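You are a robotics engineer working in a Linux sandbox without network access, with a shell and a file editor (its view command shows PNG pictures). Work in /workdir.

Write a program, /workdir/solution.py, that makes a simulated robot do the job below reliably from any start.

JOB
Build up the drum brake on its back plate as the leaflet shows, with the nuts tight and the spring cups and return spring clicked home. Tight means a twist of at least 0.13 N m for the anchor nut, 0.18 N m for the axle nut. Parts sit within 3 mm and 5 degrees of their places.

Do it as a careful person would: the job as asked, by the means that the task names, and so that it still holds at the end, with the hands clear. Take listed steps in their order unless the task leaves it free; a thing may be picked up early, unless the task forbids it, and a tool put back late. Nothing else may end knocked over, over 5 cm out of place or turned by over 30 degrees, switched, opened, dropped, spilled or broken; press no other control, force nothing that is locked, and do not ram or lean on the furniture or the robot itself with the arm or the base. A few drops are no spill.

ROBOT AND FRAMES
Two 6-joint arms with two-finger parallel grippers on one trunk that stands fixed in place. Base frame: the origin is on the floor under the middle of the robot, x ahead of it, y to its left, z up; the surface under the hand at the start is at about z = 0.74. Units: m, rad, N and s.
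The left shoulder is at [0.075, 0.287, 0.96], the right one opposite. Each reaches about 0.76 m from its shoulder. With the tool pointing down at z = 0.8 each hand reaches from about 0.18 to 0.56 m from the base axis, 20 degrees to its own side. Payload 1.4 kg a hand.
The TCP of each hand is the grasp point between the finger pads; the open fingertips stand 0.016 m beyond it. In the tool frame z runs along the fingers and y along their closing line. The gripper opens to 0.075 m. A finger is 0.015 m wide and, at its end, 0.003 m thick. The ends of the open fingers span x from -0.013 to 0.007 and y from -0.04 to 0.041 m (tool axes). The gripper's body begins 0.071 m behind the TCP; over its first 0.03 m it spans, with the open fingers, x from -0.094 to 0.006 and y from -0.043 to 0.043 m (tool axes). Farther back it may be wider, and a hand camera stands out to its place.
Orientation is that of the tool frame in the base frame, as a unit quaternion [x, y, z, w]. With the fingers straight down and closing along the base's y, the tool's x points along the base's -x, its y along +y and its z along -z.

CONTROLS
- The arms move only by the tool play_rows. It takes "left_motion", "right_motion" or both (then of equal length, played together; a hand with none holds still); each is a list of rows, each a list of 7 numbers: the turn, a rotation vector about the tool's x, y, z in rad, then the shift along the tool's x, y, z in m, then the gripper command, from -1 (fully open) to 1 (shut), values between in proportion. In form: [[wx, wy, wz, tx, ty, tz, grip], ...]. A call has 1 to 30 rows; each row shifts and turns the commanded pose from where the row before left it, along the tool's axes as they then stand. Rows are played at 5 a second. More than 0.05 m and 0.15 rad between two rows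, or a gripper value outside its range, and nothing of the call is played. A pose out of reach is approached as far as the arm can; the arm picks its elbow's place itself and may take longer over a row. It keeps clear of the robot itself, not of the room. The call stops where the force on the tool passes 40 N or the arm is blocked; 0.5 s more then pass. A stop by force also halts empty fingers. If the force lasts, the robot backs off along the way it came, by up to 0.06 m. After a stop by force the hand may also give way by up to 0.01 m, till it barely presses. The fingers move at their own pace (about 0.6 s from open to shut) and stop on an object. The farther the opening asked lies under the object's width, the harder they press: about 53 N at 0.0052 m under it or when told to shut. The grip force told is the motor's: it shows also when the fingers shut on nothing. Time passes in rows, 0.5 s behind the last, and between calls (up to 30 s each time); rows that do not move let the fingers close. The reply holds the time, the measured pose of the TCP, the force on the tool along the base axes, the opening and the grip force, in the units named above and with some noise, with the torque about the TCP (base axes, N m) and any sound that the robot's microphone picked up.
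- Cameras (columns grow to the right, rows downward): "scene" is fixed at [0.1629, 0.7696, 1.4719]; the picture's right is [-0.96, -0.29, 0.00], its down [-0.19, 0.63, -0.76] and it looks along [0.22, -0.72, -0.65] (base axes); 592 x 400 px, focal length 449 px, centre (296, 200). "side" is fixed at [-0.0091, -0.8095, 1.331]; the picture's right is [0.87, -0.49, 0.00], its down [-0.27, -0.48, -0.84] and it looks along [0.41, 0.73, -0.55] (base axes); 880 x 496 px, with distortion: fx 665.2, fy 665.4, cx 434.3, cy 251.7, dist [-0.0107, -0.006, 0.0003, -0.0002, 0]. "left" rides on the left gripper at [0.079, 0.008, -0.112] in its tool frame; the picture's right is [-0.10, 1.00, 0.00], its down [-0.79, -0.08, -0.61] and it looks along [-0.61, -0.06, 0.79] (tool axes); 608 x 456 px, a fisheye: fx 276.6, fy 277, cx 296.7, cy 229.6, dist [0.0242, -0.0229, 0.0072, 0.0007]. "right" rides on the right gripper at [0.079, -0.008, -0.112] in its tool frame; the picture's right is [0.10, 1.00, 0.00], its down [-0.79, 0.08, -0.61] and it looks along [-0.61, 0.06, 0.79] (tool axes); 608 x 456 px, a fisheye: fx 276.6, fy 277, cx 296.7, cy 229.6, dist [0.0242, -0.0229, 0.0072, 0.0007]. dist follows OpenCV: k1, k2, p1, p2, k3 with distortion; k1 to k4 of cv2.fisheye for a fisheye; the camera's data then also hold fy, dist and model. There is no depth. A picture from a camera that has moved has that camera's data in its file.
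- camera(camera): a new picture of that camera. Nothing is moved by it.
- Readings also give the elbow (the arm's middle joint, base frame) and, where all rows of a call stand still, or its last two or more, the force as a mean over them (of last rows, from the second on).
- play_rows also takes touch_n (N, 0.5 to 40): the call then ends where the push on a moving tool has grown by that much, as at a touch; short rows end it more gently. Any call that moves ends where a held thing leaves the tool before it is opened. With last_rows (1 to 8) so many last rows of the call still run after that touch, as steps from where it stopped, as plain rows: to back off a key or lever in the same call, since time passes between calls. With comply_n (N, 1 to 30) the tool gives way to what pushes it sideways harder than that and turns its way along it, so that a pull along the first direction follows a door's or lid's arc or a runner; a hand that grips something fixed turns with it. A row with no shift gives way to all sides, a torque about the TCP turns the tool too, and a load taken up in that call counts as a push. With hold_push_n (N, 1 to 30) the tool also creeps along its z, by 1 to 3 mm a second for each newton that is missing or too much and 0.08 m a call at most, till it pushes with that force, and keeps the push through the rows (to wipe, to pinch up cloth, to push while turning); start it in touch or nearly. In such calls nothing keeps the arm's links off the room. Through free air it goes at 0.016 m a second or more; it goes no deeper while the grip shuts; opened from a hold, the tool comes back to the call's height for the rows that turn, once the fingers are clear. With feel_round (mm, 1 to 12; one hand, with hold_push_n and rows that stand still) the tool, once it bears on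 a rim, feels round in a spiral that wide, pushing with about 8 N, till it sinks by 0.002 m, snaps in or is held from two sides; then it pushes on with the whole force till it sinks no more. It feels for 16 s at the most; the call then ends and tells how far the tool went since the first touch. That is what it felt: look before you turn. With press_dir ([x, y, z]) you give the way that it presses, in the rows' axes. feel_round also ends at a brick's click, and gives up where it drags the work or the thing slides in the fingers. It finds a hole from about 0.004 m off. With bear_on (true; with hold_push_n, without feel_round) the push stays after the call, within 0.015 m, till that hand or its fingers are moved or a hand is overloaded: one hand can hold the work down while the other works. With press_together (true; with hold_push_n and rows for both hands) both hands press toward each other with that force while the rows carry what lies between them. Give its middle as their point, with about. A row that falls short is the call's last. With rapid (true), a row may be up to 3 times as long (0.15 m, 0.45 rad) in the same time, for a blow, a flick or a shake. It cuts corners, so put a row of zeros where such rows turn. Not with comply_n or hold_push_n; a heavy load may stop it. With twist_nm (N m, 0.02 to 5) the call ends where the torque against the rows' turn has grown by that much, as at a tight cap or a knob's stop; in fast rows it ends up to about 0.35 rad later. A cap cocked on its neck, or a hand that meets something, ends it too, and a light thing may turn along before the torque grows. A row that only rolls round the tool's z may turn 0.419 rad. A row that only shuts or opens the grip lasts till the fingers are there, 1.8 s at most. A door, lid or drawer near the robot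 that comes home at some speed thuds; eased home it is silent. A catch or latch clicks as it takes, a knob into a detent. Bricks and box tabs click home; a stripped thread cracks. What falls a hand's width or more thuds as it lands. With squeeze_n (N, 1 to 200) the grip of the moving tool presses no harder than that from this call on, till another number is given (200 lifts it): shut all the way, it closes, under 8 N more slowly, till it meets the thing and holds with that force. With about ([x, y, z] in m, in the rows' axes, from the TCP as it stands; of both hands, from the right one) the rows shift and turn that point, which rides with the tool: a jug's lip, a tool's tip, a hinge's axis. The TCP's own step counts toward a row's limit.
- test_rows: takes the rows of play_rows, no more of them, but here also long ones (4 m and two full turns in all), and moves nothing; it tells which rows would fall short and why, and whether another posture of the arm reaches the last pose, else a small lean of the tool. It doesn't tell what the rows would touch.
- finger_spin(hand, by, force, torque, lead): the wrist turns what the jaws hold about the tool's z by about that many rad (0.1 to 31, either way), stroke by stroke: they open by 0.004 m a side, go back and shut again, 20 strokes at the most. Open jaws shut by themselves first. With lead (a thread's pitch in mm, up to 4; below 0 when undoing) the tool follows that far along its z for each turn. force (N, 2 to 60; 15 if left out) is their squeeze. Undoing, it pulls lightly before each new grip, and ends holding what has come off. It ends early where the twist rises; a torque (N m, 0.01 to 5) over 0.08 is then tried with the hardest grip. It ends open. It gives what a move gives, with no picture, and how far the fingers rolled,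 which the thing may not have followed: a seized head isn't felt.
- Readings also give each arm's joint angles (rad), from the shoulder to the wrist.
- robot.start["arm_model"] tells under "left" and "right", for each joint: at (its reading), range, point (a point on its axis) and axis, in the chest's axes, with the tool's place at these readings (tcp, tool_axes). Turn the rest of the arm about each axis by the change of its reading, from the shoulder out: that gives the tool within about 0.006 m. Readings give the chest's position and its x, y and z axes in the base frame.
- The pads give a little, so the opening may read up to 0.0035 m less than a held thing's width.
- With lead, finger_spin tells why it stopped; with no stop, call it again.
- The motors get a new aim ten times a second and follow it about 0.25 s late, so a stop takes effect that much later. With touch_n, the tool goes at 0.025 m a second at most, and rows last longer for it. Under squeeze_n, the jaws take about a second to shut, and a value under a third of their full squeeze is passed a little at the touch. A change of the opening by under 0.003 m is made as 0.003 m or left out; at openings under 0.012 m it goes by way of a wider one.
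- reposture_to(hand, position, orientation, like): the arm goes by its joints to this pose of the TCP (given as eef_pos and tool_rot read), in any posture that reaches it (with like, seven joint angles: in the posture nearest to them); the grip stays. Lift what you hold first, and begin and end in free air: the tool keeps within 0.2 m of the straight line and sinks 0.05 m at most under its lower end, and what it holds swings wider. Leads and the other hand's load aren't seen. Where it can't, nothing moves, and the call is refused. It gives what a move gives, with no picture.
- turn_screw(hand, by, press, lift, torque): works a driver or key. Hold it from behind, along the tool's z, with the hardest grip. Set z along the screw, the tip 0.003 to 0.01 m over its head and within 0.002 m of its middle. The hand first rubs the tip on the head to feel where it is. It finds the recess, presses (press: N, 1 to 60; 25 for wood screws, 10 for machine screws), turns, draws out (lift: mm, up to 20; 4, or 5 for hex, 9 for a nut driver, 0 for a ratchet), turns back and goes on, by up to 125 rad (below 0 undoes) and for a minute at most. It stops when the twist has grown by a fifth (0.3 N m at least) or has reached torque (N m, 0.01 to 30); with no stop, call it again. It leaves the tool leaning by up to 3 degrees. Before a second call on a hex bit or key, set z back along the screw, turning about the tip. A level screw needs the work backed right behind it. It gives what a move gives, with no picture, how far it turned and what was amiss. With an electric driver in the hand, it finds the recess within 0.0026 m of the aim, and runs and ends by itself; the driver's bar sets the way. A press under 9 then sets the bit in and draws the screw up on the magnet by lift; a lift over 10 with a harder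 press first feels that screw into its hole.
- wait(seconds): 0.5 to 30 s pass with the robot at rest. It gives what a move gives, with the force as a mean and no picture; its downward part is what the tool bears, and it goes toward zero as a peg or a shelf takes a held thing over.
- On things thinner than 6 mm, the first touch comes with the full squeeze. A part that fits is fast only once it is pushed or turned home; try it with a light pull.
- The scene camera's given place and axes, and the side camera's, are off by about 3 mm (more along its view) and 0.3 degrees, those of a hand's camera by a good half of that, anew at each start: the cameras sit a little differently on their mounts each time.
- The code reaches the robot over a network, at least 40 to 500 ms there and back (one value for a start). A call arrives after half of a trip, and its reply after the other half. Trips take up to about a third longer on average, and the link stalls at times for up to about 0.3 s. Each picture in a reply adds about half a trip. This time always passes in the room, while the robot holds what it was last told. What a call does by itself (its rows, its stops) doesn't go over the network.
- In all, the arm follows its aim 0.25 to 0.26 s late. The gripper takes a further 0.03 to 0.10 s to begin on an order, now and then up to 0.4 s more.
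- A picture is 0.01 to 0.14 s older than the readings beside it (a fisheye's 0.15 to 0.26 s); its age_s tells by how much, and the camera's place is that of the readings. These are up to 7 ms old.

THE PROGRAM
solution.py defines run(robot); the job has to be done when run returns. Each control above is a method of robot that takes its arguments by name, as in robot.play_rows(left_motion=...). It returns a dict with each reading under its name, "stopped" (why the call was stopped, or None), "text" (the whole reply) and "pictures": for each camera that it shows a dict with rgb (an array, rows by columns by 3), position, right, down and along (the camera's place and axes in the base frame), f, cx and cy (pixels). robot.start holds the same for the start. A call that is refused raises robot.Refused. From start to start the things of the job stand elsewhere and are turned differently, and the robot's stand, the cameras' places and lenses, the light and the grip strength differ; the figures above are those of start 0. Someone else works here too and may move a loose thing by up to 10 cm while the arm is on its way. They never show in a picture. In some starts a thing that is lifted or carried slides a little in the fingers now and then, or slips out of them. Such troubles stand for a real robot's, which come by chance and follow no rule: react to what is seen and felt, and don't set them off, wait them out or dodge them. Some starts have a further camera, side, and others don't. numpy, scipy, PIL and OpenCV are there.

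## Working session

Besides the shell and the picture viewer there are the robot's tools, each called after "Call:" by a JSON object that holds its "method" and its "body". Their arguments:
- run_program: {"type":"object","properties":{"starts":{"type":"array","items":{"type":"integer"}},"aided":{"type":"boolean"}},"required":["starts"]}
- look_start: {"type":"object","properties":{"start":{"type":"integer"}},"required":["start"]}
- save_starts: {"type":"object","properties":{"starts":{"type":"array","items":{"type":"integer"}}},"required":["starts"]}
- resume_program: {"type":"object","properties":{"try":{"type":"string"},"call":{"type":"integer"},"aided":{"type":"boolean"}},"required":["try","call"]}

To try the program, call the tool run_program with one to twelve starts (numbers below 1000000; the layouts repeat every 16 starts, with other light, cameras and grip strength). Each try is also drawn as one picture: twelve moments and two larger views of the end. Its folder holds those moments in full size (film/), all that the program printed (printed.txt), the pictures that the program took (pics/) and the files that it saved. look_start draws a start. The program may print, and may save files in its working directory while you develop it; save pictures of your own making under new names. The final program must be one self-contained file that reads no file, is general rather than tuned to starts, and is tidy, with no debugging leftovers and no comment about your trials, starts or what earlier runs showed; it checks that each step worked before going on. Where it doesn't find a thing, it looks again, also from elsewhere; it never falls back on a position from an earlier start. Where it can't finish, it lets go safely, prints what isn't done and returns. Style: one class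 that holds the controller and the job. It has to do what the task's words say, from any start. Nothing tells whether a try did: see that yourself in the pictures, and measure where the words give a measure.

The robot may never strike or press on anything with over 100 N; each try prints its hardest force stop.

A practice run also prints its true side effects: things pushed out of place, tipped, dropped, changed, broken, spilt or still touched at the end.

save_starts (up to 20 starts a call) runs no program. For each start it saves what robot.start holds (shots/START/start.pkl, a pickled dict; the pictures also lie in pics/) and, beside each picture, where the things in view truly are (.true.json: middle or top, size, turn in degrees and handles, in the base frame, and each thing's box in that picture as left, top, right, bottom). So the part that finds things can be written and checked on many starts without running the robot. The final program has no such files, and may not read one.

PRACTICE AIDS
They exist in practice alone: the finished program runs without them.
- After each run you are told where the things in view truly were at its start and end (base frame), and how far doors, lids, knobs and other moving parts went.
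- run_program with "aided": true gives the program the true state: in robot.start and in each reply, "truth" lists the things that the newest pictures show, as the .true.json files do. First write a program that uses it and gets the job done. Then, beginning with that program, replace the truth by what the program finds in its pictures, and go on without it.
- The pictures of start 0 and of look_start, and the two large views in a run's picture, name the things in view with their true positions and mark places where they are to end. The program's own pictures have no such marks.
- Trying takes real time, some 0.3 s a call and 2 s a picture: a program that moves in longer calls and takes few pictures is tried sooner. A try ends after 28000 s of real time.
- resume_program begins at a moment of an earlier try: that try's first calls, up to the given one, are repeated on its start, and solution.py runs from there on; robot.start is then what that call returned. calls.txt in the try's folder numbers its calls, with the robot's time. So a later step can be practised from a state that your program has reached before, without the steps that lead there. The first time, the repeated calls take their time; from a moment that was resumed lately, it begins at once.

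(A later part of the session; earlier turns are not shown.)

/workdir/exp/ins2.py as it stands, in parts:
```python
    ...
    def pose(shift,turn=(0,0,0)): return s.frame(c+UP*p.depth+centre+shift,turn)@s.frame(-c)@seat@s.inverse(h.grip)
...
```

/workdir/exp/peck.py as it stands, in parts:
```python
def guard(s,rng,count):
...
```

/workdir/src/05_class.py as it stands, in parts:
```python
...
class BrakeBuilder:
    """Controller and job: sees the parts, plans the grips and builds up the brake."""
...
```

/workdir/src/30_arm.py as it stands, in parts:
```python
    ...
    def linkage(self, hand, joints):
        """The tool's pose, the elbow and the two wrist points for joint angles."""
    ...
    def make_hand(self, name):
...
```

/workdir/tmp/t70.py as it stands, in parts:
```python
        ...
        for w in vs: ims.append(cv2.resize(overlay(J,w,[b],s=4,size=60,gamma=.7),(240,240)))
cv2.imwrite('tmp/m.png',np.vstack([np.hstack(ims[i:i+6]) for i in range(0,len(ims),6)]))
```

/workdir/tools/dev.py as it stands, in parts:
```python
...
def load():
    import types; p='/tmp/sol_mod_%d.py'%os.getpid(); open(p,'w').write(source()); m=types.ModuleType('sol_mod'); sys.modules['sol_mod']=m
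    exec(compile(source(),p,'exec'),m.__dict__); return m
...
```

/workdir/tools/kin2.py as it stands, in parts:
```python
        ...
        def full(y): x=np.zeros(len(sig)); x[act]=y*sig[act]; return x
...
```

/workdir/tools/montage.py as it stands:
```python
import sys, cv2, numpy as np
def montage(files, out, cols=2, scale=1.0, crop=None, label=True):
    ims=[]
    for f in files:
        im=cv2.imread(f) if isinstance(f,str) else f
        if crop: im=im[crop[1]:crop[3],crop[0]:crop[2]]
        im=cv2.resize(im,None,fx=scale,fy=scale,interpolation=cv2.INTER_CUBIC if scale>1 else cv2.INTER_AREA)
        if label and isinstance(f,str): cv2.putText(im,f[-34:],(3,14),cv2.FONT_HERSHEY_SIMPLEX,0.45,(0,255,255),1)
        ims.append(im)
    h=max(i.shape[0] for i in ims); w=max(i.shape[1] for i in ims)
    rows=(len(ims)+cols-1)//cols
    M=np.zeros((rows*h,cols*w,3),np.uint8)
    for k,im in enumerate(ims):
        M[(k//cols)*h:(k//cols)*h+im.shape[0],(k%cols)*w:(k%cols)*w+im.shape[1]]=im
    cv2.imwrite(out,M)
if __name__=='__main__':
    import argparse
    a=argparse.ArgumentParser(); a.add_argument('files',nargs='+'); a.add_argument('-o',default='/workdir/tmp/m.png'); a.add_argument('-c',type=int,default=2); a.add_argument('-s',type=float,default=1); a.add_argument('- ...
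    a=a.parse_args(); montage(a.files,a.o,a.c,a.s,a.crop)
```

```bash
cd /workdir; cat src/65_stock.py; cat src/15_shapes.py; cat exp/peck.py exp/seq2.py; cat tools/build.py
```

```text
    # ------------------------------------------------------------------ keeping stock

    def lacking(self):
        """The kinds of which not all are mounted yet."""
        return [kind for kind, traits in KINDS.items() if sum(part.kind == kind for part in self.mounted) < traits.count]

    def take_stock(self, views):
        """Lists the loose parts that views of the whole table show."""
        self.loose, maps = [], self.edge_maps(views)
        fits = [fit for kind in LARGE if kind in self.lacking()
                for fit in (self.find_return_spring(views) if kind == "return spring" else self.find_large(kind, views, maps))]
        for fit in sorted(fits, key=lambda fit: -fit.score):
            taken = any(fit.kind == part.kind or self.overlap(fit, part) for part in self.loose)
            if fit.score > (0.06 if fit.kind == "return spring" else 0.2) and not taken:
                fit.odds = {fit.kind: fit.score}
                self.loose.append(fit)
        self.add_small(views, self.blobs(views, self.obstacles())[:32])
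        for part in self.loose:  #dev
            self.note("stock", part.kind, self.middle(part), np.arccos(min(1, part.pose[2, 2])) / DEG, {k: round(float(v), 2) for k, v in part.odds.items()})  #dev

    def overlap(self, body, other):
        """Whether two fits claim the same room."""
        points = self.carry(body.pose, body.shape.balls[::3, :3])
        return np.mean(self.distance([other], points) < 3 * MM) > 0.35

    def add_small(self, views, blobs):
        """Adds what lies at each blob to the loose parts, with the odds of its being each kind."""
        for _, spot in blobs:
            rivals = self.find_small(views, spot, self.small_kinds()) if self.distance(self.loose, spot[None])[0] > 5 * MM else []
            for rival in rivals:
                rival.score -= np.clip(abs(self.lowest(rival) - self.lowest(self.grounded(rival))) / MM - 5, 0, 10) * 0.02
            if rivals:
                best = max(rivals, key=lambda rival: rival.score)
                best.odds = {rival.kind: rival.score for rival in sorted(rivals, key=lambda rival: rival.score)}
                if best.score > 0.08 and not any(self.overlap(best, part) for part in self.loose):
                    self.loose.append(best)
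            if sum(view.fields is not None for view in views) > 8:
                self.forget_fields(views)

    def approach(self, hand, body, side):
        """Brings the hand's camera close to a body, from one side of the line from the shoulder; tells whether it could."""
        point, size = self.middle(body), np.linalg.norm(body.shape.high - body.shape.low)
        turns, tilts, backs, depths = (grid.ravel() for grid in np.meshgrid(
            np.arange(-10, 61, 10) * DEG, np.arange(0, 46, 5) * DEG, (0.02, 0.04), np.array([0.04, 0.06, 0.09]) + 0.25 * size))
        axes = self.tool_turn(np.arctan2(*(point - hand.shoulder)[1::-1]) + side * turns, tilts)
        poses = self.frames(point - np.einsum("nij,nj->ni", axes, np.c_[backs + 0.1 * size, 0 * backs, depths]), axes)
        eyes, bodies = poses[:, :3] @ hand.mount[:, 3], self.obstacles()
        costs = sum(self.strain(hand, self.frame(-UP * sag) @ poses, hand.opening, [*bodies, body]) for sag in (0, 0.012))
        costs += np.linalg.norm(eyes - point, axis=1) * 12 + np.abs(turns - 40 * DEG)
        points = self.carry(body.pose, body.shape.balls[::9, :3]) + UP * 3 * MM
        usable = np.argsort(costs)[:min(np.isfinite(costs).sum(), 150)]
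        for index in usable:
            costs[index] += 4 * self.hidden(self.obstacles(body), points, eyes[index]).mean()
        if len(usable):
            self.travel(hand, poses[min(usable, key=costs.__getitem__)], exact=False)
        return len(usable) > 0

    def inspect(self, part):
        """Takes a close look at a listed part from two sides, and lists instead what is there."""
        hand = min(self.hands, key=lambda hand: np.linalg.norm(hand.shoulder - self.middle(part)))
        self.park(self.other(hand))
        self.tag = "inspect " + part.kind  #dev
        self.open_to(hand, FULL_OPENING)
        return self.examine(part, [self.look(hand) for side in SIDES if self.approach(hand, part, side)])

    def examine(self, part, views):
        """Replaces a listed part by what close views show at its place."""
        point = self.middle(part)
        self.loose = [other for other in self.loose if other is not part and (
            other.seen or other.kind in LARGE or np.linalg.norm(self.middle(other) - point) > 0.02)]
        if not views:
            return []
        rivals = self.large_rivals(part, views) if part.kind in LARGE else []
        if part.kind == "camshaft" or not any(rival.score > 0.25 for rival in rivals):
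            near = [(np.linalg.norm(spot - point) * 10 - odd, spot) for odd, spot in self.blobs(views, self.obstacles())
                    if np.linalg.norm((spot - point)[:2]) < 0.035]
            rivals += self.small_rivals(part, views, min(near, key=lambda entry: entry[0], default=(0, point))[1])
        rivals.sort(key=lambda rival: -rival.score)
        found = [rival for rival in rivals[:1] if rival.score > 0.22]
        for other in found:
            other.seen, other.odds = True, {other.kind: 1.0}
            other.rivals = " ".join("%s/%.0f:%.2f" % (r.kind, np.arccos(np.clip(r.pose[2, 2], -1, 1)) / DEG, r.score) for r in rivals[1:4])  #dev
            self.note("inspected", other.kind, self.middle(other), np.arccos(min(1, other.pose[2, 2])) / DEG, other.score, other.rivals)  #dev
        self.loose += found
        self.forget_fields(views)
        return found

    def grounded(self, body):
        """The body, set down on what is under it; flat parts may lie on the boards' stands."""
        points, flat = self.middle(body)[None], body.kind in ("link", "washer")
        if flat or "shoe" in body.kind:
            points = self.carry(body.pose, body.shape.balls[::3, :3]) * 0.85 + points * 0.15
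        floor = np.percentile(self.floor_under(points, [self.plate, *self.boards, *self.mounted], flat), 88)
        return self.body(body.kind, self.frame(UP * (floor - self.lowest(body))) @ body.pose)

    def fit_apart(self, body, views, tilt, rise=1.3 * MM):
        """A body fitted to each view by itself, at the mean of the fits; it scores less where they disagree."""
        fits, others = [], self.obstacles()
        yaw = 0.15 if KINDS[body.kind].order or abs(body.pose[2, 2]) < 0.99 else 0
        for view in views:
            fits.append(self.body(body.kind, (fits[-1] if fits else body).pose.copy()))
            self.snap(fits[-1], view, 0.006)
            self.refine(fits[-1], [view], 3 * MM, rise, tilt, yaw, (3, 2, 1.2, 0.8), others)
            fits[-1].score += self.colour_match(fits[-1], view)
        middles, weights = np.array([self.middle(fit) for fit in fits]), [max(fit.score, 0.05) ** 2 for fit in fits]
        turn = Rotation.from_matrix([fit.pose[:3, :3] for fit in fits]).mean(weights).as_matrix()
        mean = self.body(body.kind, self.frame(middles.mean(0) - turn @ body.shape.centre, turn))
        mean.score = np.mean([fit.score for fit in fits]) - 0.02 * max(np.linalg.norm(np.ptp(middles, axis=0)) / MM - 3.5, 0)
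        return mean

    def large_rivals(self, part, views):
        """Close fits of a large part and of what it may have been mistaken for, lying level or as it was seen."""
        if part.kind == "return spring":
            return self.find_return_spring(views)[:1]
        trials, rivals = [part], []
        if "shoe" in part.kind:
            trials.append(self.body("left shoe" if part.kind == "right shoe" else "right shoe", part.pose @ self.frame(turn=(0, 0, np.pi))))
        for trial in trials:
            level = self.grounded(self.settled(trial, self.resting(trial.kind, trial.pose[:3, :3])[0]))
            rivals += [self.fit_apart(level, views, 0), self.fit_apart(trial, views, 0.05, 3 * MM)]
            rivals[-1].score -= 0.05
        return rivals

    def small_rivals(self, part, views, spot):
        """Close fits of the small parts that may lie at a spot, at rest or else leaning on something."""
        colours = {self.colour_near(view, spot) for view in views}
        kinds = [kind for kind in self.small_kinds() if KINDS[kind].colour in colours]
        rivals = []
        for tilts in (None, (25, 55, 125, 155)):
            if not any(rival.score > 0.36 for rival in rivals):
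                for order in (views, views[::-1])[:len(views)]:
                    for guess in self.guesses(order[0], spot, kinds, tilts):
                        rivals.append(self.fit_apart(guess, order, 0.25, 3 * MM) if tilts else self.fit_apart(guess, order, 0))
                        rivals[-1].score -= 0.06 * bool(tilts)
        return rivals

    def small_kinds(self):
        return [kind for kind in self.lacking() if kind not in LARGE or kind == "camshaft"]

    def fetch(self, place, shunned):
        """Finds a loose part for a place and makes sure of it from close by; looks over the table again if need be."""
        kind = place.kind
        for patience, side in ((5, 1), (5, -1), (8, 0)):
            for _ in range(patience):
                likely = [part for part in self.loose if kind in part.odds and not any(part is other for other in shunned)]
                if not likely:
                    break
                part = max(likely, key=lambda part: part.odds[kind] + 0.2 * (part.kind == kind)
                           - 0.3 * np.linalg.norm(self.middle(part) - place.pose[:3, 3]) + 0.2 * abs(part.pose[2, 2]))
                for found in [part] if part.seen else self.inspect(part):
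                    if found.kind == kind:
                        return found
            if side:
                self.take_stock(self.resurvey(side))
        return None

    def resurvey(self, side):
        """New pictures of the table, from lower down and from one side."""
        self.tag = "resurvey"  #dev
        views = []
        for hand in self.hands:
            self.park(self.other(hand))
            self.open_to(hand, 0.0)
            for x, out in PATCHES:
                patch = self.body("patch", self.plate.pose @ self.frame((x, -hand.side * out, 0)))
                views += [self.look(hand)] if self.approach(hand, patch, side) else []
        self.anchor(views)
        return views
    @staticmethod
    def box(x0, x1, y0, y1):
        return np.array([(x0, y0), (x1, y0), (x1, y1), (x0, y1)], float)

    def nut_shape(self, flats, height, bore):
        corners = np.arange(30, 360, 60) * DEG
        return self.shape(self.prism(np.c_[np.cos(corners), np.sin(corners)] * flats / 3 ** 0.5, 0, height, self.arc(bore / 2)))

    def shoe_shape(self, side):
        """A shoe about the plate's middle: web, rim, lining, roller pin and spring post."""
        arc, prism, mirror = self.arc, self.prism, np.array([1, side])
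        eye, hole, nose, post = np.array([ANCHOR_PIN, STEADY_PIN, ROLLER_PIN, SPRING_POST])
        web = np.vstack([arc(72, 33, 148), arc(16.6, -10, -180, eye), arc(107, 148, 32), arc(11, 0, -132, nose)])
        rim = np.vstack([arc(110, 32, 148), arc(107, 148, 32)])
        lining = np.vstack([arc(114.5, 37.6, 142.4), arc(110, 142.4, 37.6)])
        return self.shape(prism(web * mirror, 15, 19, arc(9.25, at=eye) * mirror, arc(4.3, at=hole) * mirror),
                          prism(rim * mirror, 0, 34), prism(lining * mirror, 0, 34),
                          self.tube(7.8, 19, 31.5, at=nose * mirror), self.tube(4.6, 19, 28.5, at=post * mirror))

    def return_spring_shape(self):
        """The coil along y, and the wires and rings that run on from its top."""
        reach, ring = SPRING_POST[1], np.c_[self.arc(5.4, 0, 359), np.full(len(self.arc(5.4, 0, 359)), RING_RISE)]
        wires = [[(0, 41 * side, RING_RISE), (0, (reach - 5.4) * side, RING_RISE)] for side in SIDES]
        rings = [ring + [0, reach * side, 0] for side in SIDES]
        return self.rods((6.4, [(0, -40, 0), (0, 40, 0)]), *[(1.05, line) for line in wires + rings])

    def make_shapes(self):
        """The things of the job, in mm, each as it stands when mounted."""
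        tube, prism, shape, arc, box = self.tube, self.prism, self.shape, self.arc, self.box
        anchors, steadies = ([np.multiply(pin, (1, side)) for side in SIDES] for pin in (ANCHOR_PIN, STEADY_PIN))
        head = np.array([(9.3, -21), (9.3, 7.9), (5.7, 16), (-1, 20.4)])
        slab = prism(box(-165, 165, -120, 120), -12, 0)
        return {
            "plate": shape(prism(arc(122), -4, 0, arc(10, at=CAM_HOLE)), tube(60, 0, 4.2), tube(33.3, 4.2, 26),
                           tube(20, 26, 74), tube(16, 74, 96), *[tube(10, 0, 20, at=pin) for pin in anchors],
                           *[tube(9.5, 20, 36, at=pin) for pin in anchors], *[tube(6, 0, 40, at=pin) for pin in steadies]),
            "stand": shape(prism(box(-95, 95, -95, 95), -50, -4)),
            "leaflet": shape(*[prism(box(168 + 0.57 * z, 420, -245, 245), z - 50, z - 20) for z in range(0, 280, 30)]),
            "patch": shape(prism(box(-90, 90, -90, 90), -38, -37)),
            "left board": shape(slab, tube(30.7, 0, 16, 15.3, CAMSHAFT_HOLDER), tube(36, 0, 7, 21, (-83.2, 88.5)),
                                *[prism(box(-150.4, -126.4, y - 10, y + 10), 0, 16) for y in (-72.5, 72.5)],
                                *[prism(box(-97, -66, y - 3, y + 3), 0, 8) for y in (-55, -75)]),
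            "right board": shape(slab, *[prism(box(-125, -94, y - 2, y + 2), 0, 8) for y in (52, 76)]),
            "anchor bush": shape(tube(17, 0, 19, 11.4)),
            "cam bush": shape(tube(18.4, 0, 12.7, 14.7), tube(28, 12.7, 21, 14.7)),
            "left shoe": self.shoe_shape(1),
            "right shoe": self.shoe_shape(-1),
            "camshaft": shape(tube(13, 0, 24.4), tube(17.2, 24.4, 36), prism(np.vstack([head, -head]), 36, 50)),
            "roller": shape(tube(20.7, 0, 14, 9.7)),
            "link": shape(prism(np.vstack([arc(12, 0, 180, (0, 24)), arc(12, 180, 360, (0, -24))]), 0, 5,
                                arc(5.8, at=(0, 24)), arc(5.8, at=(0, -24)))),
            "anchor nut": self.nut_shape(16.8, 9.8, 11.2),
            "steady spring": shape(tube(15.6, 0, 13.6, 12)),
            "cup": shape(tube(18.8, 0, 9.2, 14.8), tube(17.5, -0.3, 3.2, 7)),
            "return spring": self.return_spring_shape(),
            "hub": shape(tube(46.6, 0, 20), tube(96, 20, 29), tube(46.6, 29, 52, 38), tube(38, 29, 52, 25.2), tube(25.2, 0, 52, 21.6)),
            "washer": shape(tube(36, 0, 4.2, 18.1)),
            "axle nut": self.nut_shape(24, 13, 17.2),
        }

def guard(s,rng,count):
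    out=[]
    while len(out)<count:
        h=s.hands[len(out)%2]; x,y=rng.uniform(.15,.36),rng.uniform(-.12,.42); p=np.array([x,-h.side*y,0.]); b=np.arctan2(*(p-h.shoulder)[1::-1])
        R=s.tool_turn(b+rng.uniform(-120,120)*DEG,rng.uniform(-40,60)*DEG); zs=np.arange(.97,.745,-.02); P=s.frames(p+zs[:,None]*UP,R); Q=s.solve(h,P); ok=s.slack(Q)>.03
        if not ok[-1] or ok.sum()<4: continue
        first=len(ok)-np.argmin(ok[::-1]) if not ok.all() else 0; Q=Q[first:]
        Q=np.vstack([np.linspace(h.command,Q[0],8)[:-1],Q]); F=s.forward(h,Q)
        rows=[np.r_[t[3:],t[:3],-1].tolist() for t in (s.twist(s.inverse(a)@c) for a,c in zip(F,F[1:]))]
        try: r=s.robot.r.test_rows(**{h.name+'_motion':rows}); out.append((h.name,Q,r['text']))
        except s.robot.Refused as e: out.append((h.name,Q,'REFUSED '+str(e)))
    pickle.dump(out,open('guard.pkl','wb'))
def truez(s,kind,place):
    T=[t for t in (s.things() or []) if kind in t['name'] and np.linalg.norm(np.array(t['centre'])-place.pose[:3,3])<.05]
    return np.array([*((np.array(T[0]['centre'])-s.carry(place.pose,s.shapes[place.kind].centre))/MM),T[0].get('tilt') or 0]) if T else np.zeros(0)
def trial(s,hand,place,style,err,way):
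    mouth=UP*place.levels[0]+err; lean={'lean':15,'sweep':20}.get(style,0)*DEG; turn=np.cross(way,UP)*lean; start=mouth-way*{'lean':1.5,'sweep':3}.get(style,0)*MM
    s.settle(hand,s.over(hand,place,start+UP*4*MM,turn),1.6*MM); a=s.offset(hand,place)-start
    P=lambda shift,t=(0,0,0),push=(0,0,0): s.pushing(hand,place,shift,t,push)
    s.work(hand,[P(start+UP*z*MM,turn) for z in (3,2,1,0,-1,-2,-3,-4)]+[P(start-UP*4*MM,turn,-UP*f) for f in (1,2,3,3,3,3,3,3)],1.3)
    b=s.offset(hand,place)-UP*place.levels[0]; tb=truez(s,place.kind,place); here=np.r_[b[:2],place.levels[0]-4*MM]; k=np.arange(24); size=np.minimum(np.minimum(k+1,k[::-1])/4,1); ring=np.c_[np.cos(k*.7),np.sin(k*.7),0*k]*size[:,None]
    sh=np.minimum(np.linspace(0,1.3,14),1)
    if style=='wobble': s.work(hand,[P(here,r*7*DEG,-UP*3) for r in ring],1.0)
    if style=='stir': s.work(hand,[P(here,push=r*1.6-UP*3) for r in ring],1.1)
    if style=='hard': s.work(hand,[P(here,push=-UP*(3+7*z)) for z in size],1.1)
    if style=='lean': s.work(hand,[P(mouth-UP*4*MM,turn*(1-x),way*(1-x**3)-UP*4) for x in sh],1.1)
    if style=='sweep': s.work(hand,[P(start+(mouth-start)*x-UP*3*MM,turn,way*2*x-UP*4) for x in sh]+[P(mouth-UP*(3+x)*MM,turn*(1-x),way*(2-2*x**3)-UP*4) for x in sh],1.1)
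    c=s.offset(hand,place)-UP*place.levels[0]; tc=truez(s,place.kind,place)
    s.note('TRIAL',place.kind.split()[-1],style,'err',err[:2]/MM,'way',way[:2],'hover',a[:2]/MM,'touch',b/MM,tb,'end',c/MM,tc,[l for l in s.reply['text'].split('\n') if 'heard' in l])
    s.relax(hand); s.draw_up(hand,place,place.levels[0]+7*MM)
def experiment(s):
    L=LAYOUT(s); rng=np.random.default_rng(L); s.tag='survey'; V=s.get_bearings(); s.find_boards(V,s.edge_maps(V)); s.take_stock(V); V=None; s.checkpoint()
    guard(s,rng,110); s.note('guard done')
    places=list(s.places()); place=places[9 if L in NUT else 13+L%2]; s.site=place; styles=['wobble','stir','hard','lean','sweep']; n=0
    while n<30 and time.time()-s.t0<1500:
        hand=s.bring(place)
        if hand is None: return
        s.tag='mount'; s.sight_held(hand,s.look(hand)); _,seat,_=s.best_mount(hand,hand.grip,hand.width,place,s.obstacles())
        if seat is None: s.put_aside(hand); continue
        if seat[2,2]<0:
            flip=s.likenesses(place.kind)[24]; seat,hand.grip,hand.grasp=seat@flip,hand.grip@flip,hand.grasp@flip
        place.pose=seat
        if not s.line_up(hand,place): continue
        way=s.sweeps(hand,place,place.levels[0])[0]
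        while n<30 and time.time()-s.t0<1500 and s.holding(hand):
            ang=rng.uniform(0,6.28); trial(s,hand,place,styles[n%5],np.array([np.cos(ang),np.sin(ang),0])*(0,1.5,2.5)[n//5%3]*MM,way); n+=1
            if s.holding(hand): s.sight_held(hand,s.locate(hand))
    if place.kind=='cup' and hand.held:
        for _ in range(4):
            trial_up=s.draw_up; s.draw_up=lambda *a:None; trial(s,hand,place,'wobble',np.zeros(3),way); s.draw_up=trial_up
            if s.offset(hand,place)[2]<4.5*MM and s.click_home(hand,place):
                here=s.offset(hand,place); s.work(hand,[s.pushing(hand,place,here,push=-UP*f) for f in (9,6,4,3,2,2,2,2)],0.8); s.let_go(hand); s.note('RELEASED',truez(s,'cup',place)); s.locate(hand); s.note('RELEASED',truez(s,'cup',place)); break
            s.relax(hand); s.draw_up(hand,place,place.levels[0]+7*MM); s.sight_held(hand,s.locate(hand))
NUT=(1,5,13,15)
def patch_fetch(s):
    pass
def experiment(s):
    s.tag='survey'; V=s.get_bearings(); s.find_boards(V,s.edge_maps(V)); s.take_stock(V); V=None; s.checkpoint()
    L=LAYOUT(s); s.note('layout',L,list(s.reply))
    todo={'A':(16,17,18),'B':(0,1,3,4,11,13,15),'C':(0,1,2,5,8,9)}[PLAN[L]]
    for i,p in enumerate(s.places()):
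        if s.reply['time_s']>1400 or time.time()-s.t0>2700: break
        if i not in todo: continue
        s.note('=====',i,p.kind); ok=s.mount(p); s.note('RESULT',i,p.kind,ok); s.checkpoint()
        if not ok: print('failed',i,p.kind)
        if not ok and i in (0,1,3,4,16,17): break
PLAN={0:'B',3:'B',10:'B',11:'B',14:'B',6:'A',4:'A',9:'A',1:'C',5:'C',13:'C',15:'C'}
import sys,re; sys.path.insert(0,'/workdir/tools')
from dev import source
s=source()
if len(sys.argv)>1: s+=open('/workdir/tools/harness.py').read()+open(sys.argv[1]).read()
else: s=''.join(l for l in s.splitlines(True) if not l.rstrip().endswith('#dev'))
compile(s,'solution.py','exec'); open('/workdir/solution.py','w').write(s); print(len(s.splitlines()),'lines')
```

```bash
cd /workdir; cat tools/harness.py tools/dev.py tools/lg.sh tools/ed.py tools/plans.py
```

```text
# ---------------------------------------------------------------- development harness
import pickle, time, os, sys, traceback
cv2.setNumThreads(1)
def fmt(a):
    if isinstance(a,(float,np.floating)): return '%.3g'%a if abs(a)<100 else '%.0f'%a
    if isinstance(a,np.ndarray): return '['+' '.join('%.4g'%round(x,4) if np.abs(a).max()<1 and a.size!=6 else '%.2f'%x for x in a.ravel())+']'
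    return str(a)
class Proxy:
    def __init__(s,r,job,first=0): s.r=r; s.n=first; s.job=job; s.start=r.start; s.Refused=r.Refused; s.truth=r.start.get('truth'); s.txt=open('replies.txt','w')
    def __getattr__(s,k):
        def f(**kw):
            out=getattr(s.r,k)(**kw); s.n+=1; s.truth=out.get('truth') or s.truth
            if k!='camera':
                s.txt.write('#%d %s %s\n%s\n'%(s.n,k,{a:(len(b) if isinstance(b,list) and len(b)!=3 else b) for a,b in kw.items()},'\n'.join(l for l in out['text'].split('\n') if not l.startswith(('left_','right_','chest','truth'))))); s.txt.flush()
            return out
        return f
class Dev(BrakeBuilder):
    def __init__(s,robot):
        s.logf=open('log.txt','w'); s.t0=time.time(); s.kept=[]; BrakeBuilder.__init__(s,Proxy(robot,s))
    def note(s,*a): s.logf.write('%d %.0f %.0f '%(s.robot.n,s.reply['time_s'],time.time()-s.t0)+' '.join(map(fmt,a))+'\n'); s.logf.flush()
    def keep(s,v):
        v.n=s.robot.n; h=v.hand
        s.kept.append(dict(n=v.n,hand=h.name,joints=v.joints,lag=v.lag,width=v.width,pose=v.pose.copy(),tag=getattr(s,'tag',None),held=h.held and h.held.kind,grip=h.grip,grasp=h.grasp,local=h.local,truth=s.robot.truth,mounted=[(b.kind,b.pose.copy()) for b in s.mounted],loose=[(b.kind,b.pose.copy(),b.seen) for b in s.loose]))
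    def dump(s):
        pickle.dump(dict(kept=s.kept,boards=[(b.kind,b.pose) for b in s.boards],plate=s.plate.pose,hands={h.name:(h.model,h.mount) for h in s.hands},sightings=[{**vars(x),'hand':x.hand.name} for x in s.sightings]),open('state.pkl','wb'))
    def checkpoint(s,**extra):
        for p in s.loose+s.mounted+[h.held for h in s.hands if h.held]: p.__dict__.pop('views',None)
        class P(pickle.Pickler):
            def persistent_id(_,o): return next((k for k,v in s.shapes.items() if v is o),None) if isinstance(o,Record) else None
        P(open('ck%d.pkl'%s.robot.n,'wb')).dump(({k:v for k,v in vars(s).items() if k not in('robot','shapes','logf','t0','kept','reply','odd')},extra)); s.note('CHECKPOINT',s.robot.n,getattr(s,'tag',''))
    def restore(s,run,n):
        class U(pickle.Unpickler):
            def persistent_load(_,k): return s.shapes[k]
        d,extra=U(open('/workdir/runs/%s/ck%d.pkl'%(run,n),'rb')).load(); vars(s).update(d); s.robot.n=n; s.take_reply(s.robot.start); return extra
    def tr(s,point,r=.03):
        T=[t for t in (s.things() or []) if np.linalg.norm(np.array(t['centre'])-point)<r] if s.robot.truth else []
        for t in T: s.note('  TRUE',t['name'],(np.array(t['centre'])-point)/MM,t.get('tilt'),t.get('turn'))
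    def things(s):
        t=s.robot.truth; return t['things'] if isinstance(t,dict) else t
def run(robot):
    job=Dev(robot)
    try: experiment(job)
    except Exception: job.note(traceback.format_exc()); print(traceback.format_exc()[-150:])
    job.note('end',job.reply['time_s'],time.process_time()); job.dump()
def LAYOUT(s):
    import re
    m=re.search(r'start(\d+)',os.getcwd())
    if m: return int(m.group(1))%16
    d=[np.linalg.norm([np.subtract(pickle.load(open('/workdir/shots/%d/start.pkl'%i,'rb'))[k],s.robot.start[k]) for k in('left_eef_pos','right_eef_pos')]) for i in range(16)]
    return int(np.argmin(d))
import sys,glob,os,pickle,json
sys.path.insert(0,'/workdir/tools')
import numpy as np, cv2
from montage import montage
np.set_printoptions(precision=3,suppress=True,linewidth=200)
def source():
    fs=sorted(glob.glob('/workdir/src/[0-9]*.py')); return ''.join(open(f).read() for f in fs)
def load():
    import types; p='/tmp/sol_mod_%d.py'%os.getpid(); open(p,'w').write(source()); m=types.ModuleType('sol_mod'); sys.modules['sol_mod']=m
    exec(compile(source(),p,'exec'),m.__dict__); return m
def pic(path):
    c=json.load(open(path.replace('.png','.json'))); c['rgb']=cv2.imread(path)[:,:,::-1].copy(); return c
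def overlay(J,view,bodies,others=(),s=3,crop=None,gamma=0.8,size=None):
    e=J.visible_edges(view,bodies,others)
    if crop is None:
        if len(e.pixels)==0: crop=(0,0,608,300)
        elif size: c=((e.pixels.min(0)+e.pixels.max(0))/2).astype(int); crop=(max(0,c[0]-size//2),max(0,c[1]-size//2),max(0,c[0]-size//2)+size,max(0,c[1]-size//2)+size)
        else: a=np.maximum(e.pixels.min(0)-10,0).astype(int); b=(e.pixels.max(0)+10).astype(int); crop=(*a,*b)
    im=view.rgb[crop[1]:crop[3],crop[0]:crop[2],::-1]; im=(255*(im/255.)**gamma).astype(np.uint8)
    im=cv2.resize(im,None,fx=s,fy=s,interpolation=cv2.INTER_CUBIC)
    if len(e.pixels):
        sup=J.edge_support(view,e)[0]
        for p,k in zip(e.pixels,sup):
            q=((p-crop[:2]+0.5)*s-0.5); cv2.circle(im,tuple(np.round(q*16).astype(int)),12,(0,255,0) if k>0.4 else (0,0,255),-1,cv2.LINE_AA,4)
    return im
#!/bin/bash
# usage: lg.sh run [from-regex]
sed -n "/${2:-=====}/,\$p" /workdir/runs/$1/log.txt | grep -v -E " (settle|sight|route|large|CHECKPOINT|stock|board|calibrated) " | cut -d' ' -f1,4- | cut -c1-${W:-170}
def sub(f,a,b):
    f='/workdir/'+f; s=open(f).read(); assert s.count(a)>=1,(f,a); open(f,'w').write(s.replace(a,b))
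def method(f,name,text):
    # replace a whole method (with decorator) by text
    import re
    f='/workdir/'+f; s=open(f).read(); m=re.search(r'(    @staticmethod\n)?    def %s\(.*?\n(?=\n    (?:def |@|# ---)|\n*\Z)'%name,s,re.S); assert m,name
    t=text.strip('\n'); open(f,'w').write(s[:m.start()]+t+'\n'+s[m.end():] if t else s[:m.start()]+s[m.end()+1:])
import sys; sys.path.insert(0,'/workdir/tools')
from stock import *
import time
def withtrue(s):
    run=[r for r in RUNS if r.endswith('start'+str(s))][0]; J,V,T=get(run,only=lambda k:False)
    for kind,pose,odds in pickle.load(open('tmp/pipe/%s.true'%run,'rb')): b=J.body(kind,pose); b.odds=odds; b.seen=True; J.loose.append(b)
    for h in J.hands: h.joints=J.solve(h,J.stance(h,*M.PARKED))
    return J
if __name__=='__main__':
  only=os.environ.get('ONLY')
  for s in sys.argv[1:]:
    J=withtrue(s); out=[]; t0=time.time()
    for p in J.places():
        part=max([b for b in J.loose if b.kind==p.kind],key=lambda b:.2*abs(b.pose[2,2])-.3*np.linalg.norm(J.middle(b)-p.pose[:3,3]))
        if not only or any(o in p.kind for o in only.split(',')):
            pick,stage=J.plan(part,p,1); n=1
            if not pick: pick,stage=J.plan(part,p,2); n=2
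            near=min(J.hands,key=lambda h:np.linalg.norm(h.shoulder-J.middle(part)))
            if not pick: out.append('%s(t%.0f) NONE[%d]'%(p.kind,tilt(part),len(J.picks(part))))
            elif stage is not None or J.least>1.6 or pick.hand is not near and J.tilt(pick.pose)>40*DEG or only: out.append('%s(t%.0f) %s%s t%.0f s%.1f/%.1f%s'%(p.kind,tilt(part),pick.hand.name[0],'' if pick.hand is near else 'X',J.tilt(pick.pose)/DEG,pick.strain,J.least,'' if stage is None else ' via%d'%n))
        J.loose=[b for b in J.loose if b is not part]; J.mounted.append(J.body(p.kind,p.pose))
    print('L%d'%(int(s)%16),J.plate.pose[:2,3].round(2),'%.0fs'%(time.time()-t0),'; '.join(out),flush=True)
```

```bash
cd /workdir; cat > tmp/g1.py <<'E'
import pickle,glob,re,collections,numpy as np
C=collections.Counter(); ex={}
for f in sorted(glob.glob('runs/019_start*/guard.pkl')):
    for h,Q,t in pickle.load(open(f,'rb')):
        k=re.sub(r'-?\d+(\.\d+)?','#',t)[:420]; C[k]+=1; ex.setdefault(k,t)
for k,v in C.most_common(14): print(v,'|',ex[k][:700].replace('\n',' // '),'\n')
print(len(C))
E
python tmp/g1.py
```

```text
827 | every row is in reach 

37 | left hand would fall short: row 13, 14, 15, 16, 17, 18 (row 13: the arm would meet the robot's body; short by 0.015 m and 0.0 rad; no clear posture reaches the last pose from here) 

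34 | right hand would fall short: row 12, 13, 14, 15, 16, 17, 18 (row 12: the arm would meet the robot's body; short by 0.005 m and 0.0 rad; no clear posture reaches the last pose from here) 

32 | left hand would fall short: row 16, 17, 18 (row 16: the arm would meet the robot's body; short by 0.014 m and 0.0 rad; no clear posture reaches the last pose from here; it does with the tool turned by [-0.087, 0.244, 0.035] rad about the base axes) 

28 | right hand would fall short: row 16, 17, 18 (row 16: the arm would meet the robot's body; short by 0.006 m and 0.0 rad; no clear posture reaches the last pose from here; it does with the tool turned by [-0.192, 0.122, -0.122] rad about the base axes) 

27 | right hand would fall short: row 13, 14, 15, 16, 17, 18 (row 13: the arm would meet the robot's body; short by 0.005 m and 0.0 rad; no clear posture reaches the last pose from here) 

27 | right hand would fall short: row 17, 18 (row 17: the arm would meet the robot's body; short by 0.014 m and 0.0 rad; no clear posture reaches the last pose from here; it does with the tool turned by [0.0, 0.262, 0.0] rad about the base axes) 

26 | right hand would fall short: row 15, 16, 17, 18 (row 15: the arm would meet the robot's body; short by 0.004 m and 0.0 rad; no clear posture reaches the last pose from here; it does with the tool turned by [-0.192, 0.157, -0.087] rad about the base axes) 

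24 | left hand would fall short: row 17, 18 (row 17: the arm would meet the robot's body; short by 0.011 m and 0.0 rad; no clear posture reaches the last pose from here; it does with the tool turned by [-0.227, 0.122, 0.0] rad about the base axes) 

23 | left hand would fall short: row 15, 16, 17, 18 (row 15: the arm would meet the robot's body; short by 0.018 m and 0.0 rad; no clear posture reaches the last pose from here; it does with the tool turned by [0.384, 0.367, 0.0] rad about the base axes) 

21 | left hand would fall short: row 12, 13, 14, 15, 16, 17, 18 (row 12: the arm would meet the robot's body; short by 0.006 m and 0.0 rad; no clear posture reaches the last pose from here) 

18 | right hand would fall short: row 10, 11, 12, 13, 14, 15, 16 (row 10: the arm would meet the robot's body; short by 0.006 m and 0.0 rad; no clear posture reaches the last pose from here; it does with the tool turned by [-0.017, 0.244, -0.105] rad about the base axes) 

16 | left hand would fall short: row 13, 14, 15, 16, 17, 18 (row 13: the arm would meet the robot's body; short by 0.006 m and 0.0 rad; no clear posture reaches the last pose from here; it does with the tool turned by [-0.105, 0.244, 0.0] rad about the base axes) 

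15 | left hand would fall short: row 18 (row 18: the arm would meet the robot's body; short by 0.01 m and 0.0 rad; no clear posture reaches the last pose from here; it does with the tool turned by [-0.244, 0.087, 0.0] rad about the base axes) 

46
```

```bash
cd /workdir; export OMP_NUM_THREADS=1 OPENBLAS_NUM_THREADS=1; cat > tmp/g2.py <<'E'
import sys; sys.path.insert(0,'tools')
from dev import *
import re
M=load(); J=M.BrakeBuilder.__new__(M.BrakeBuilder); H={n:J.make_hand(n) for n in M.HANDS}
X=[];Yl=[];why=set()
for f in sorted(glob.glob('runs/019_start*/guard.pkl')):
    for h,Q,t in pickle.load(open(f,'rb')):
        m=re.search(r'fall short: row ([\d, ]+) \(row (\d+): ([^;]*);',t)
        bad=[int(x) for x in m.group(1).split(',')] if m else []
        if m: why.add(m.group(3))
        if m and 'body' not in m.group(3): continue
        n=len(Q)-1
        for i in range(7,n+1):
            if bad and i>min(bad): break
            X.append(np.r_[H[h].side,Q[i]]); Yl.append(i in bad)
        if m and max(bad)>n: print('idx',max(bad),n)
X=np.array(X);Yl=np.array(Yl); print(X.shape,Yl.sum(),why)
P=[];
for x in X:
    h=H['left' if x[0]<0 else 'right']; pose,e,p,r=J.linkage(h,x[1:]); mir=np.array([1,-x[0],1])
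    P.append(np.r_[pose[:3,3]*mir,e*mir,p*mir,r*mir,(pose[:3]@[.087,-.008*x[0],-.122,1])*mir,(pose[:3]@[-.044,0,-.1,1])*mir])
P=np.array(P); np.savez('tmp/guard.npz',X=X,Y=Yl,P=P)
import matplotlib; matplotlib.use('Agg'); import matplotlib.pyplot as plt
fig,ax=plt.subplots(2,4,figsize=(18,9))
for k,(nm,o) in enumerate((('tcp',0),('pitch',6),('roll',9),('cam',12))):
    for r,(a,b) in enumerate(((0,1),(0,2))):
        ax[r,k].scatter(P[~Yl,o+a],P[~Yl,o+b],s=2,c='g'); ax[r,k].scatter(P[Yl,o+a],P[Yl,o+b],s=4,c='r'); ax[r,k].set_title(nm+' '+'xyz'[a]+'xyz'[b])
plt.tight_layout(); plt.savefig('tmp/m.png',dpi=70)
E
python tmp/g2.py
```

```text
(13238, 7) 493 {"the arm would meet the robot's body"}Traceback (most recent call last):
  File "/workdir/tmp/g2.py", line 23, in <module>
    import matplotlib; matplotlib.use('Agg'); import matplotlib.pyplot as plt
    ^^^^^^^^^^^^^^^^^
ModuleNotFoundError: No module named 'matplotlib'
```

View /workdir/tmp/m.png

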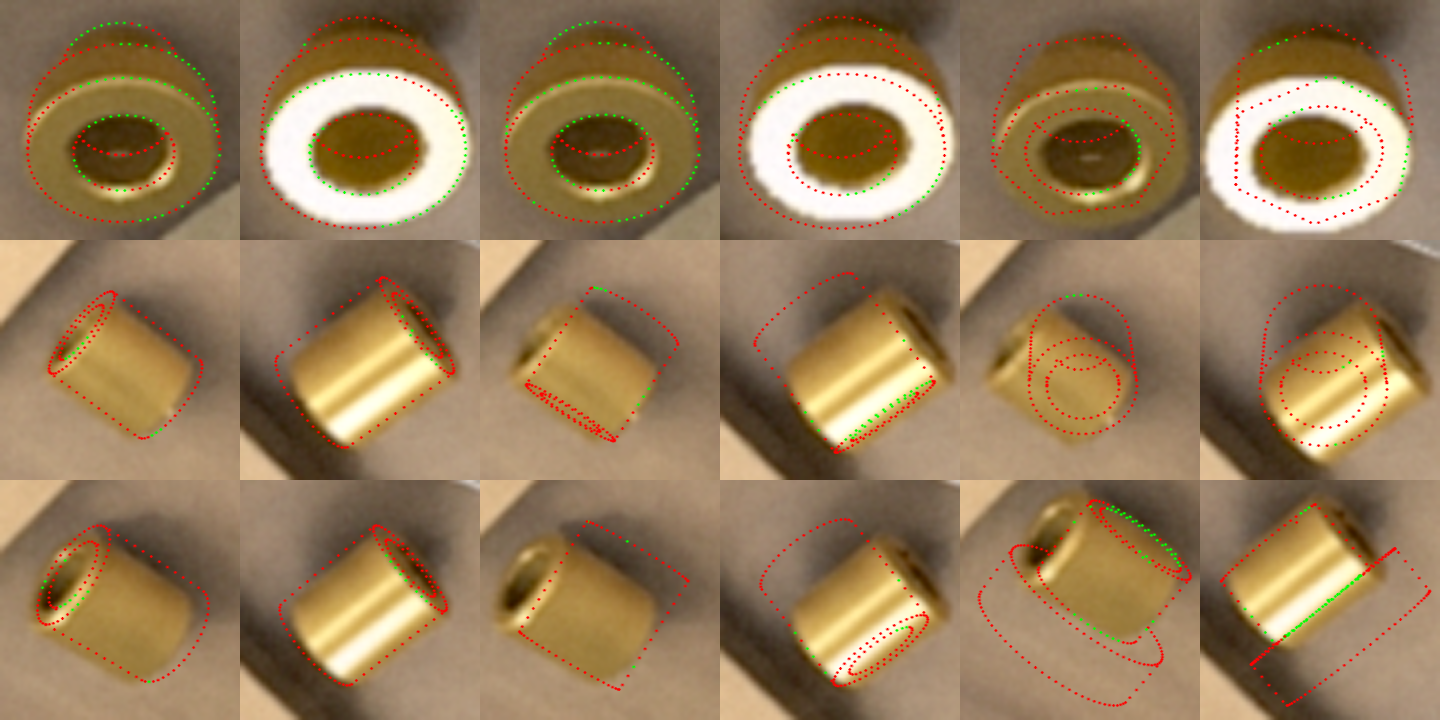

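```bash
cd /workdir; export OMP_NUM_THREADS=1 OPENBLAS_NUM_THREADS=1; cat > tmp/g3.py <<'E'
import numpy as np,cv2
d=np.load('tmp/guard.npz'); P,Y,X=d['P'],d['Y'],d['X']
def sc(a,b,t):
    im=np.full((380,380,3),255,np.uint8); lo=np.array([a.min(),b.min()]); s=340/max(np.ptp(a),np.ptp(b)) if t[0]!='q' else 340/np.array([np.ptp(a),np.ptp(b)])
    for sel,c in ((~Y,(0,170,0)),(Y,(0,0,255))):
        for p in (np.c_[a,b][sel]-lo)*s: cv2.circle(im,(int(p[0])+20,360-int(p[1])),1,c,-1)
    cv2.putText(im,'%s [%.2f %.2f][%.2f %.2f]'%(t,a.min(),a.max(),b.min(),b.max()),(4,12),0,.42,(0,0,0)); return im
R=[]
for a,b in ((0,1),(0,2)):
    R.append(np.hstack([sc(P[:,o+a],P[:,o+b],nm+' '+'xyz'[a]+'xyz'[b]) for nm,o in (('tcp',0),('pitch',6),('roll',9),('cam',12))]))
r=lambda o:np.hypot(P[:,o]-.06,P[:,o+1]-.3)
R.append(np.hstack([sc(r(6),P[:,8],'pitch r z'),sc(r(9),P[:,11],'roll r z'),sc(X[:,2],X[:,3],'q2 q3'),sc(X[:,4],X[:,5],'q4 q5')]))
cv2.imwrite('tmp/m.png',np.vstack(R))
E
python tmp/g3.py
```

```text
(no output)
```

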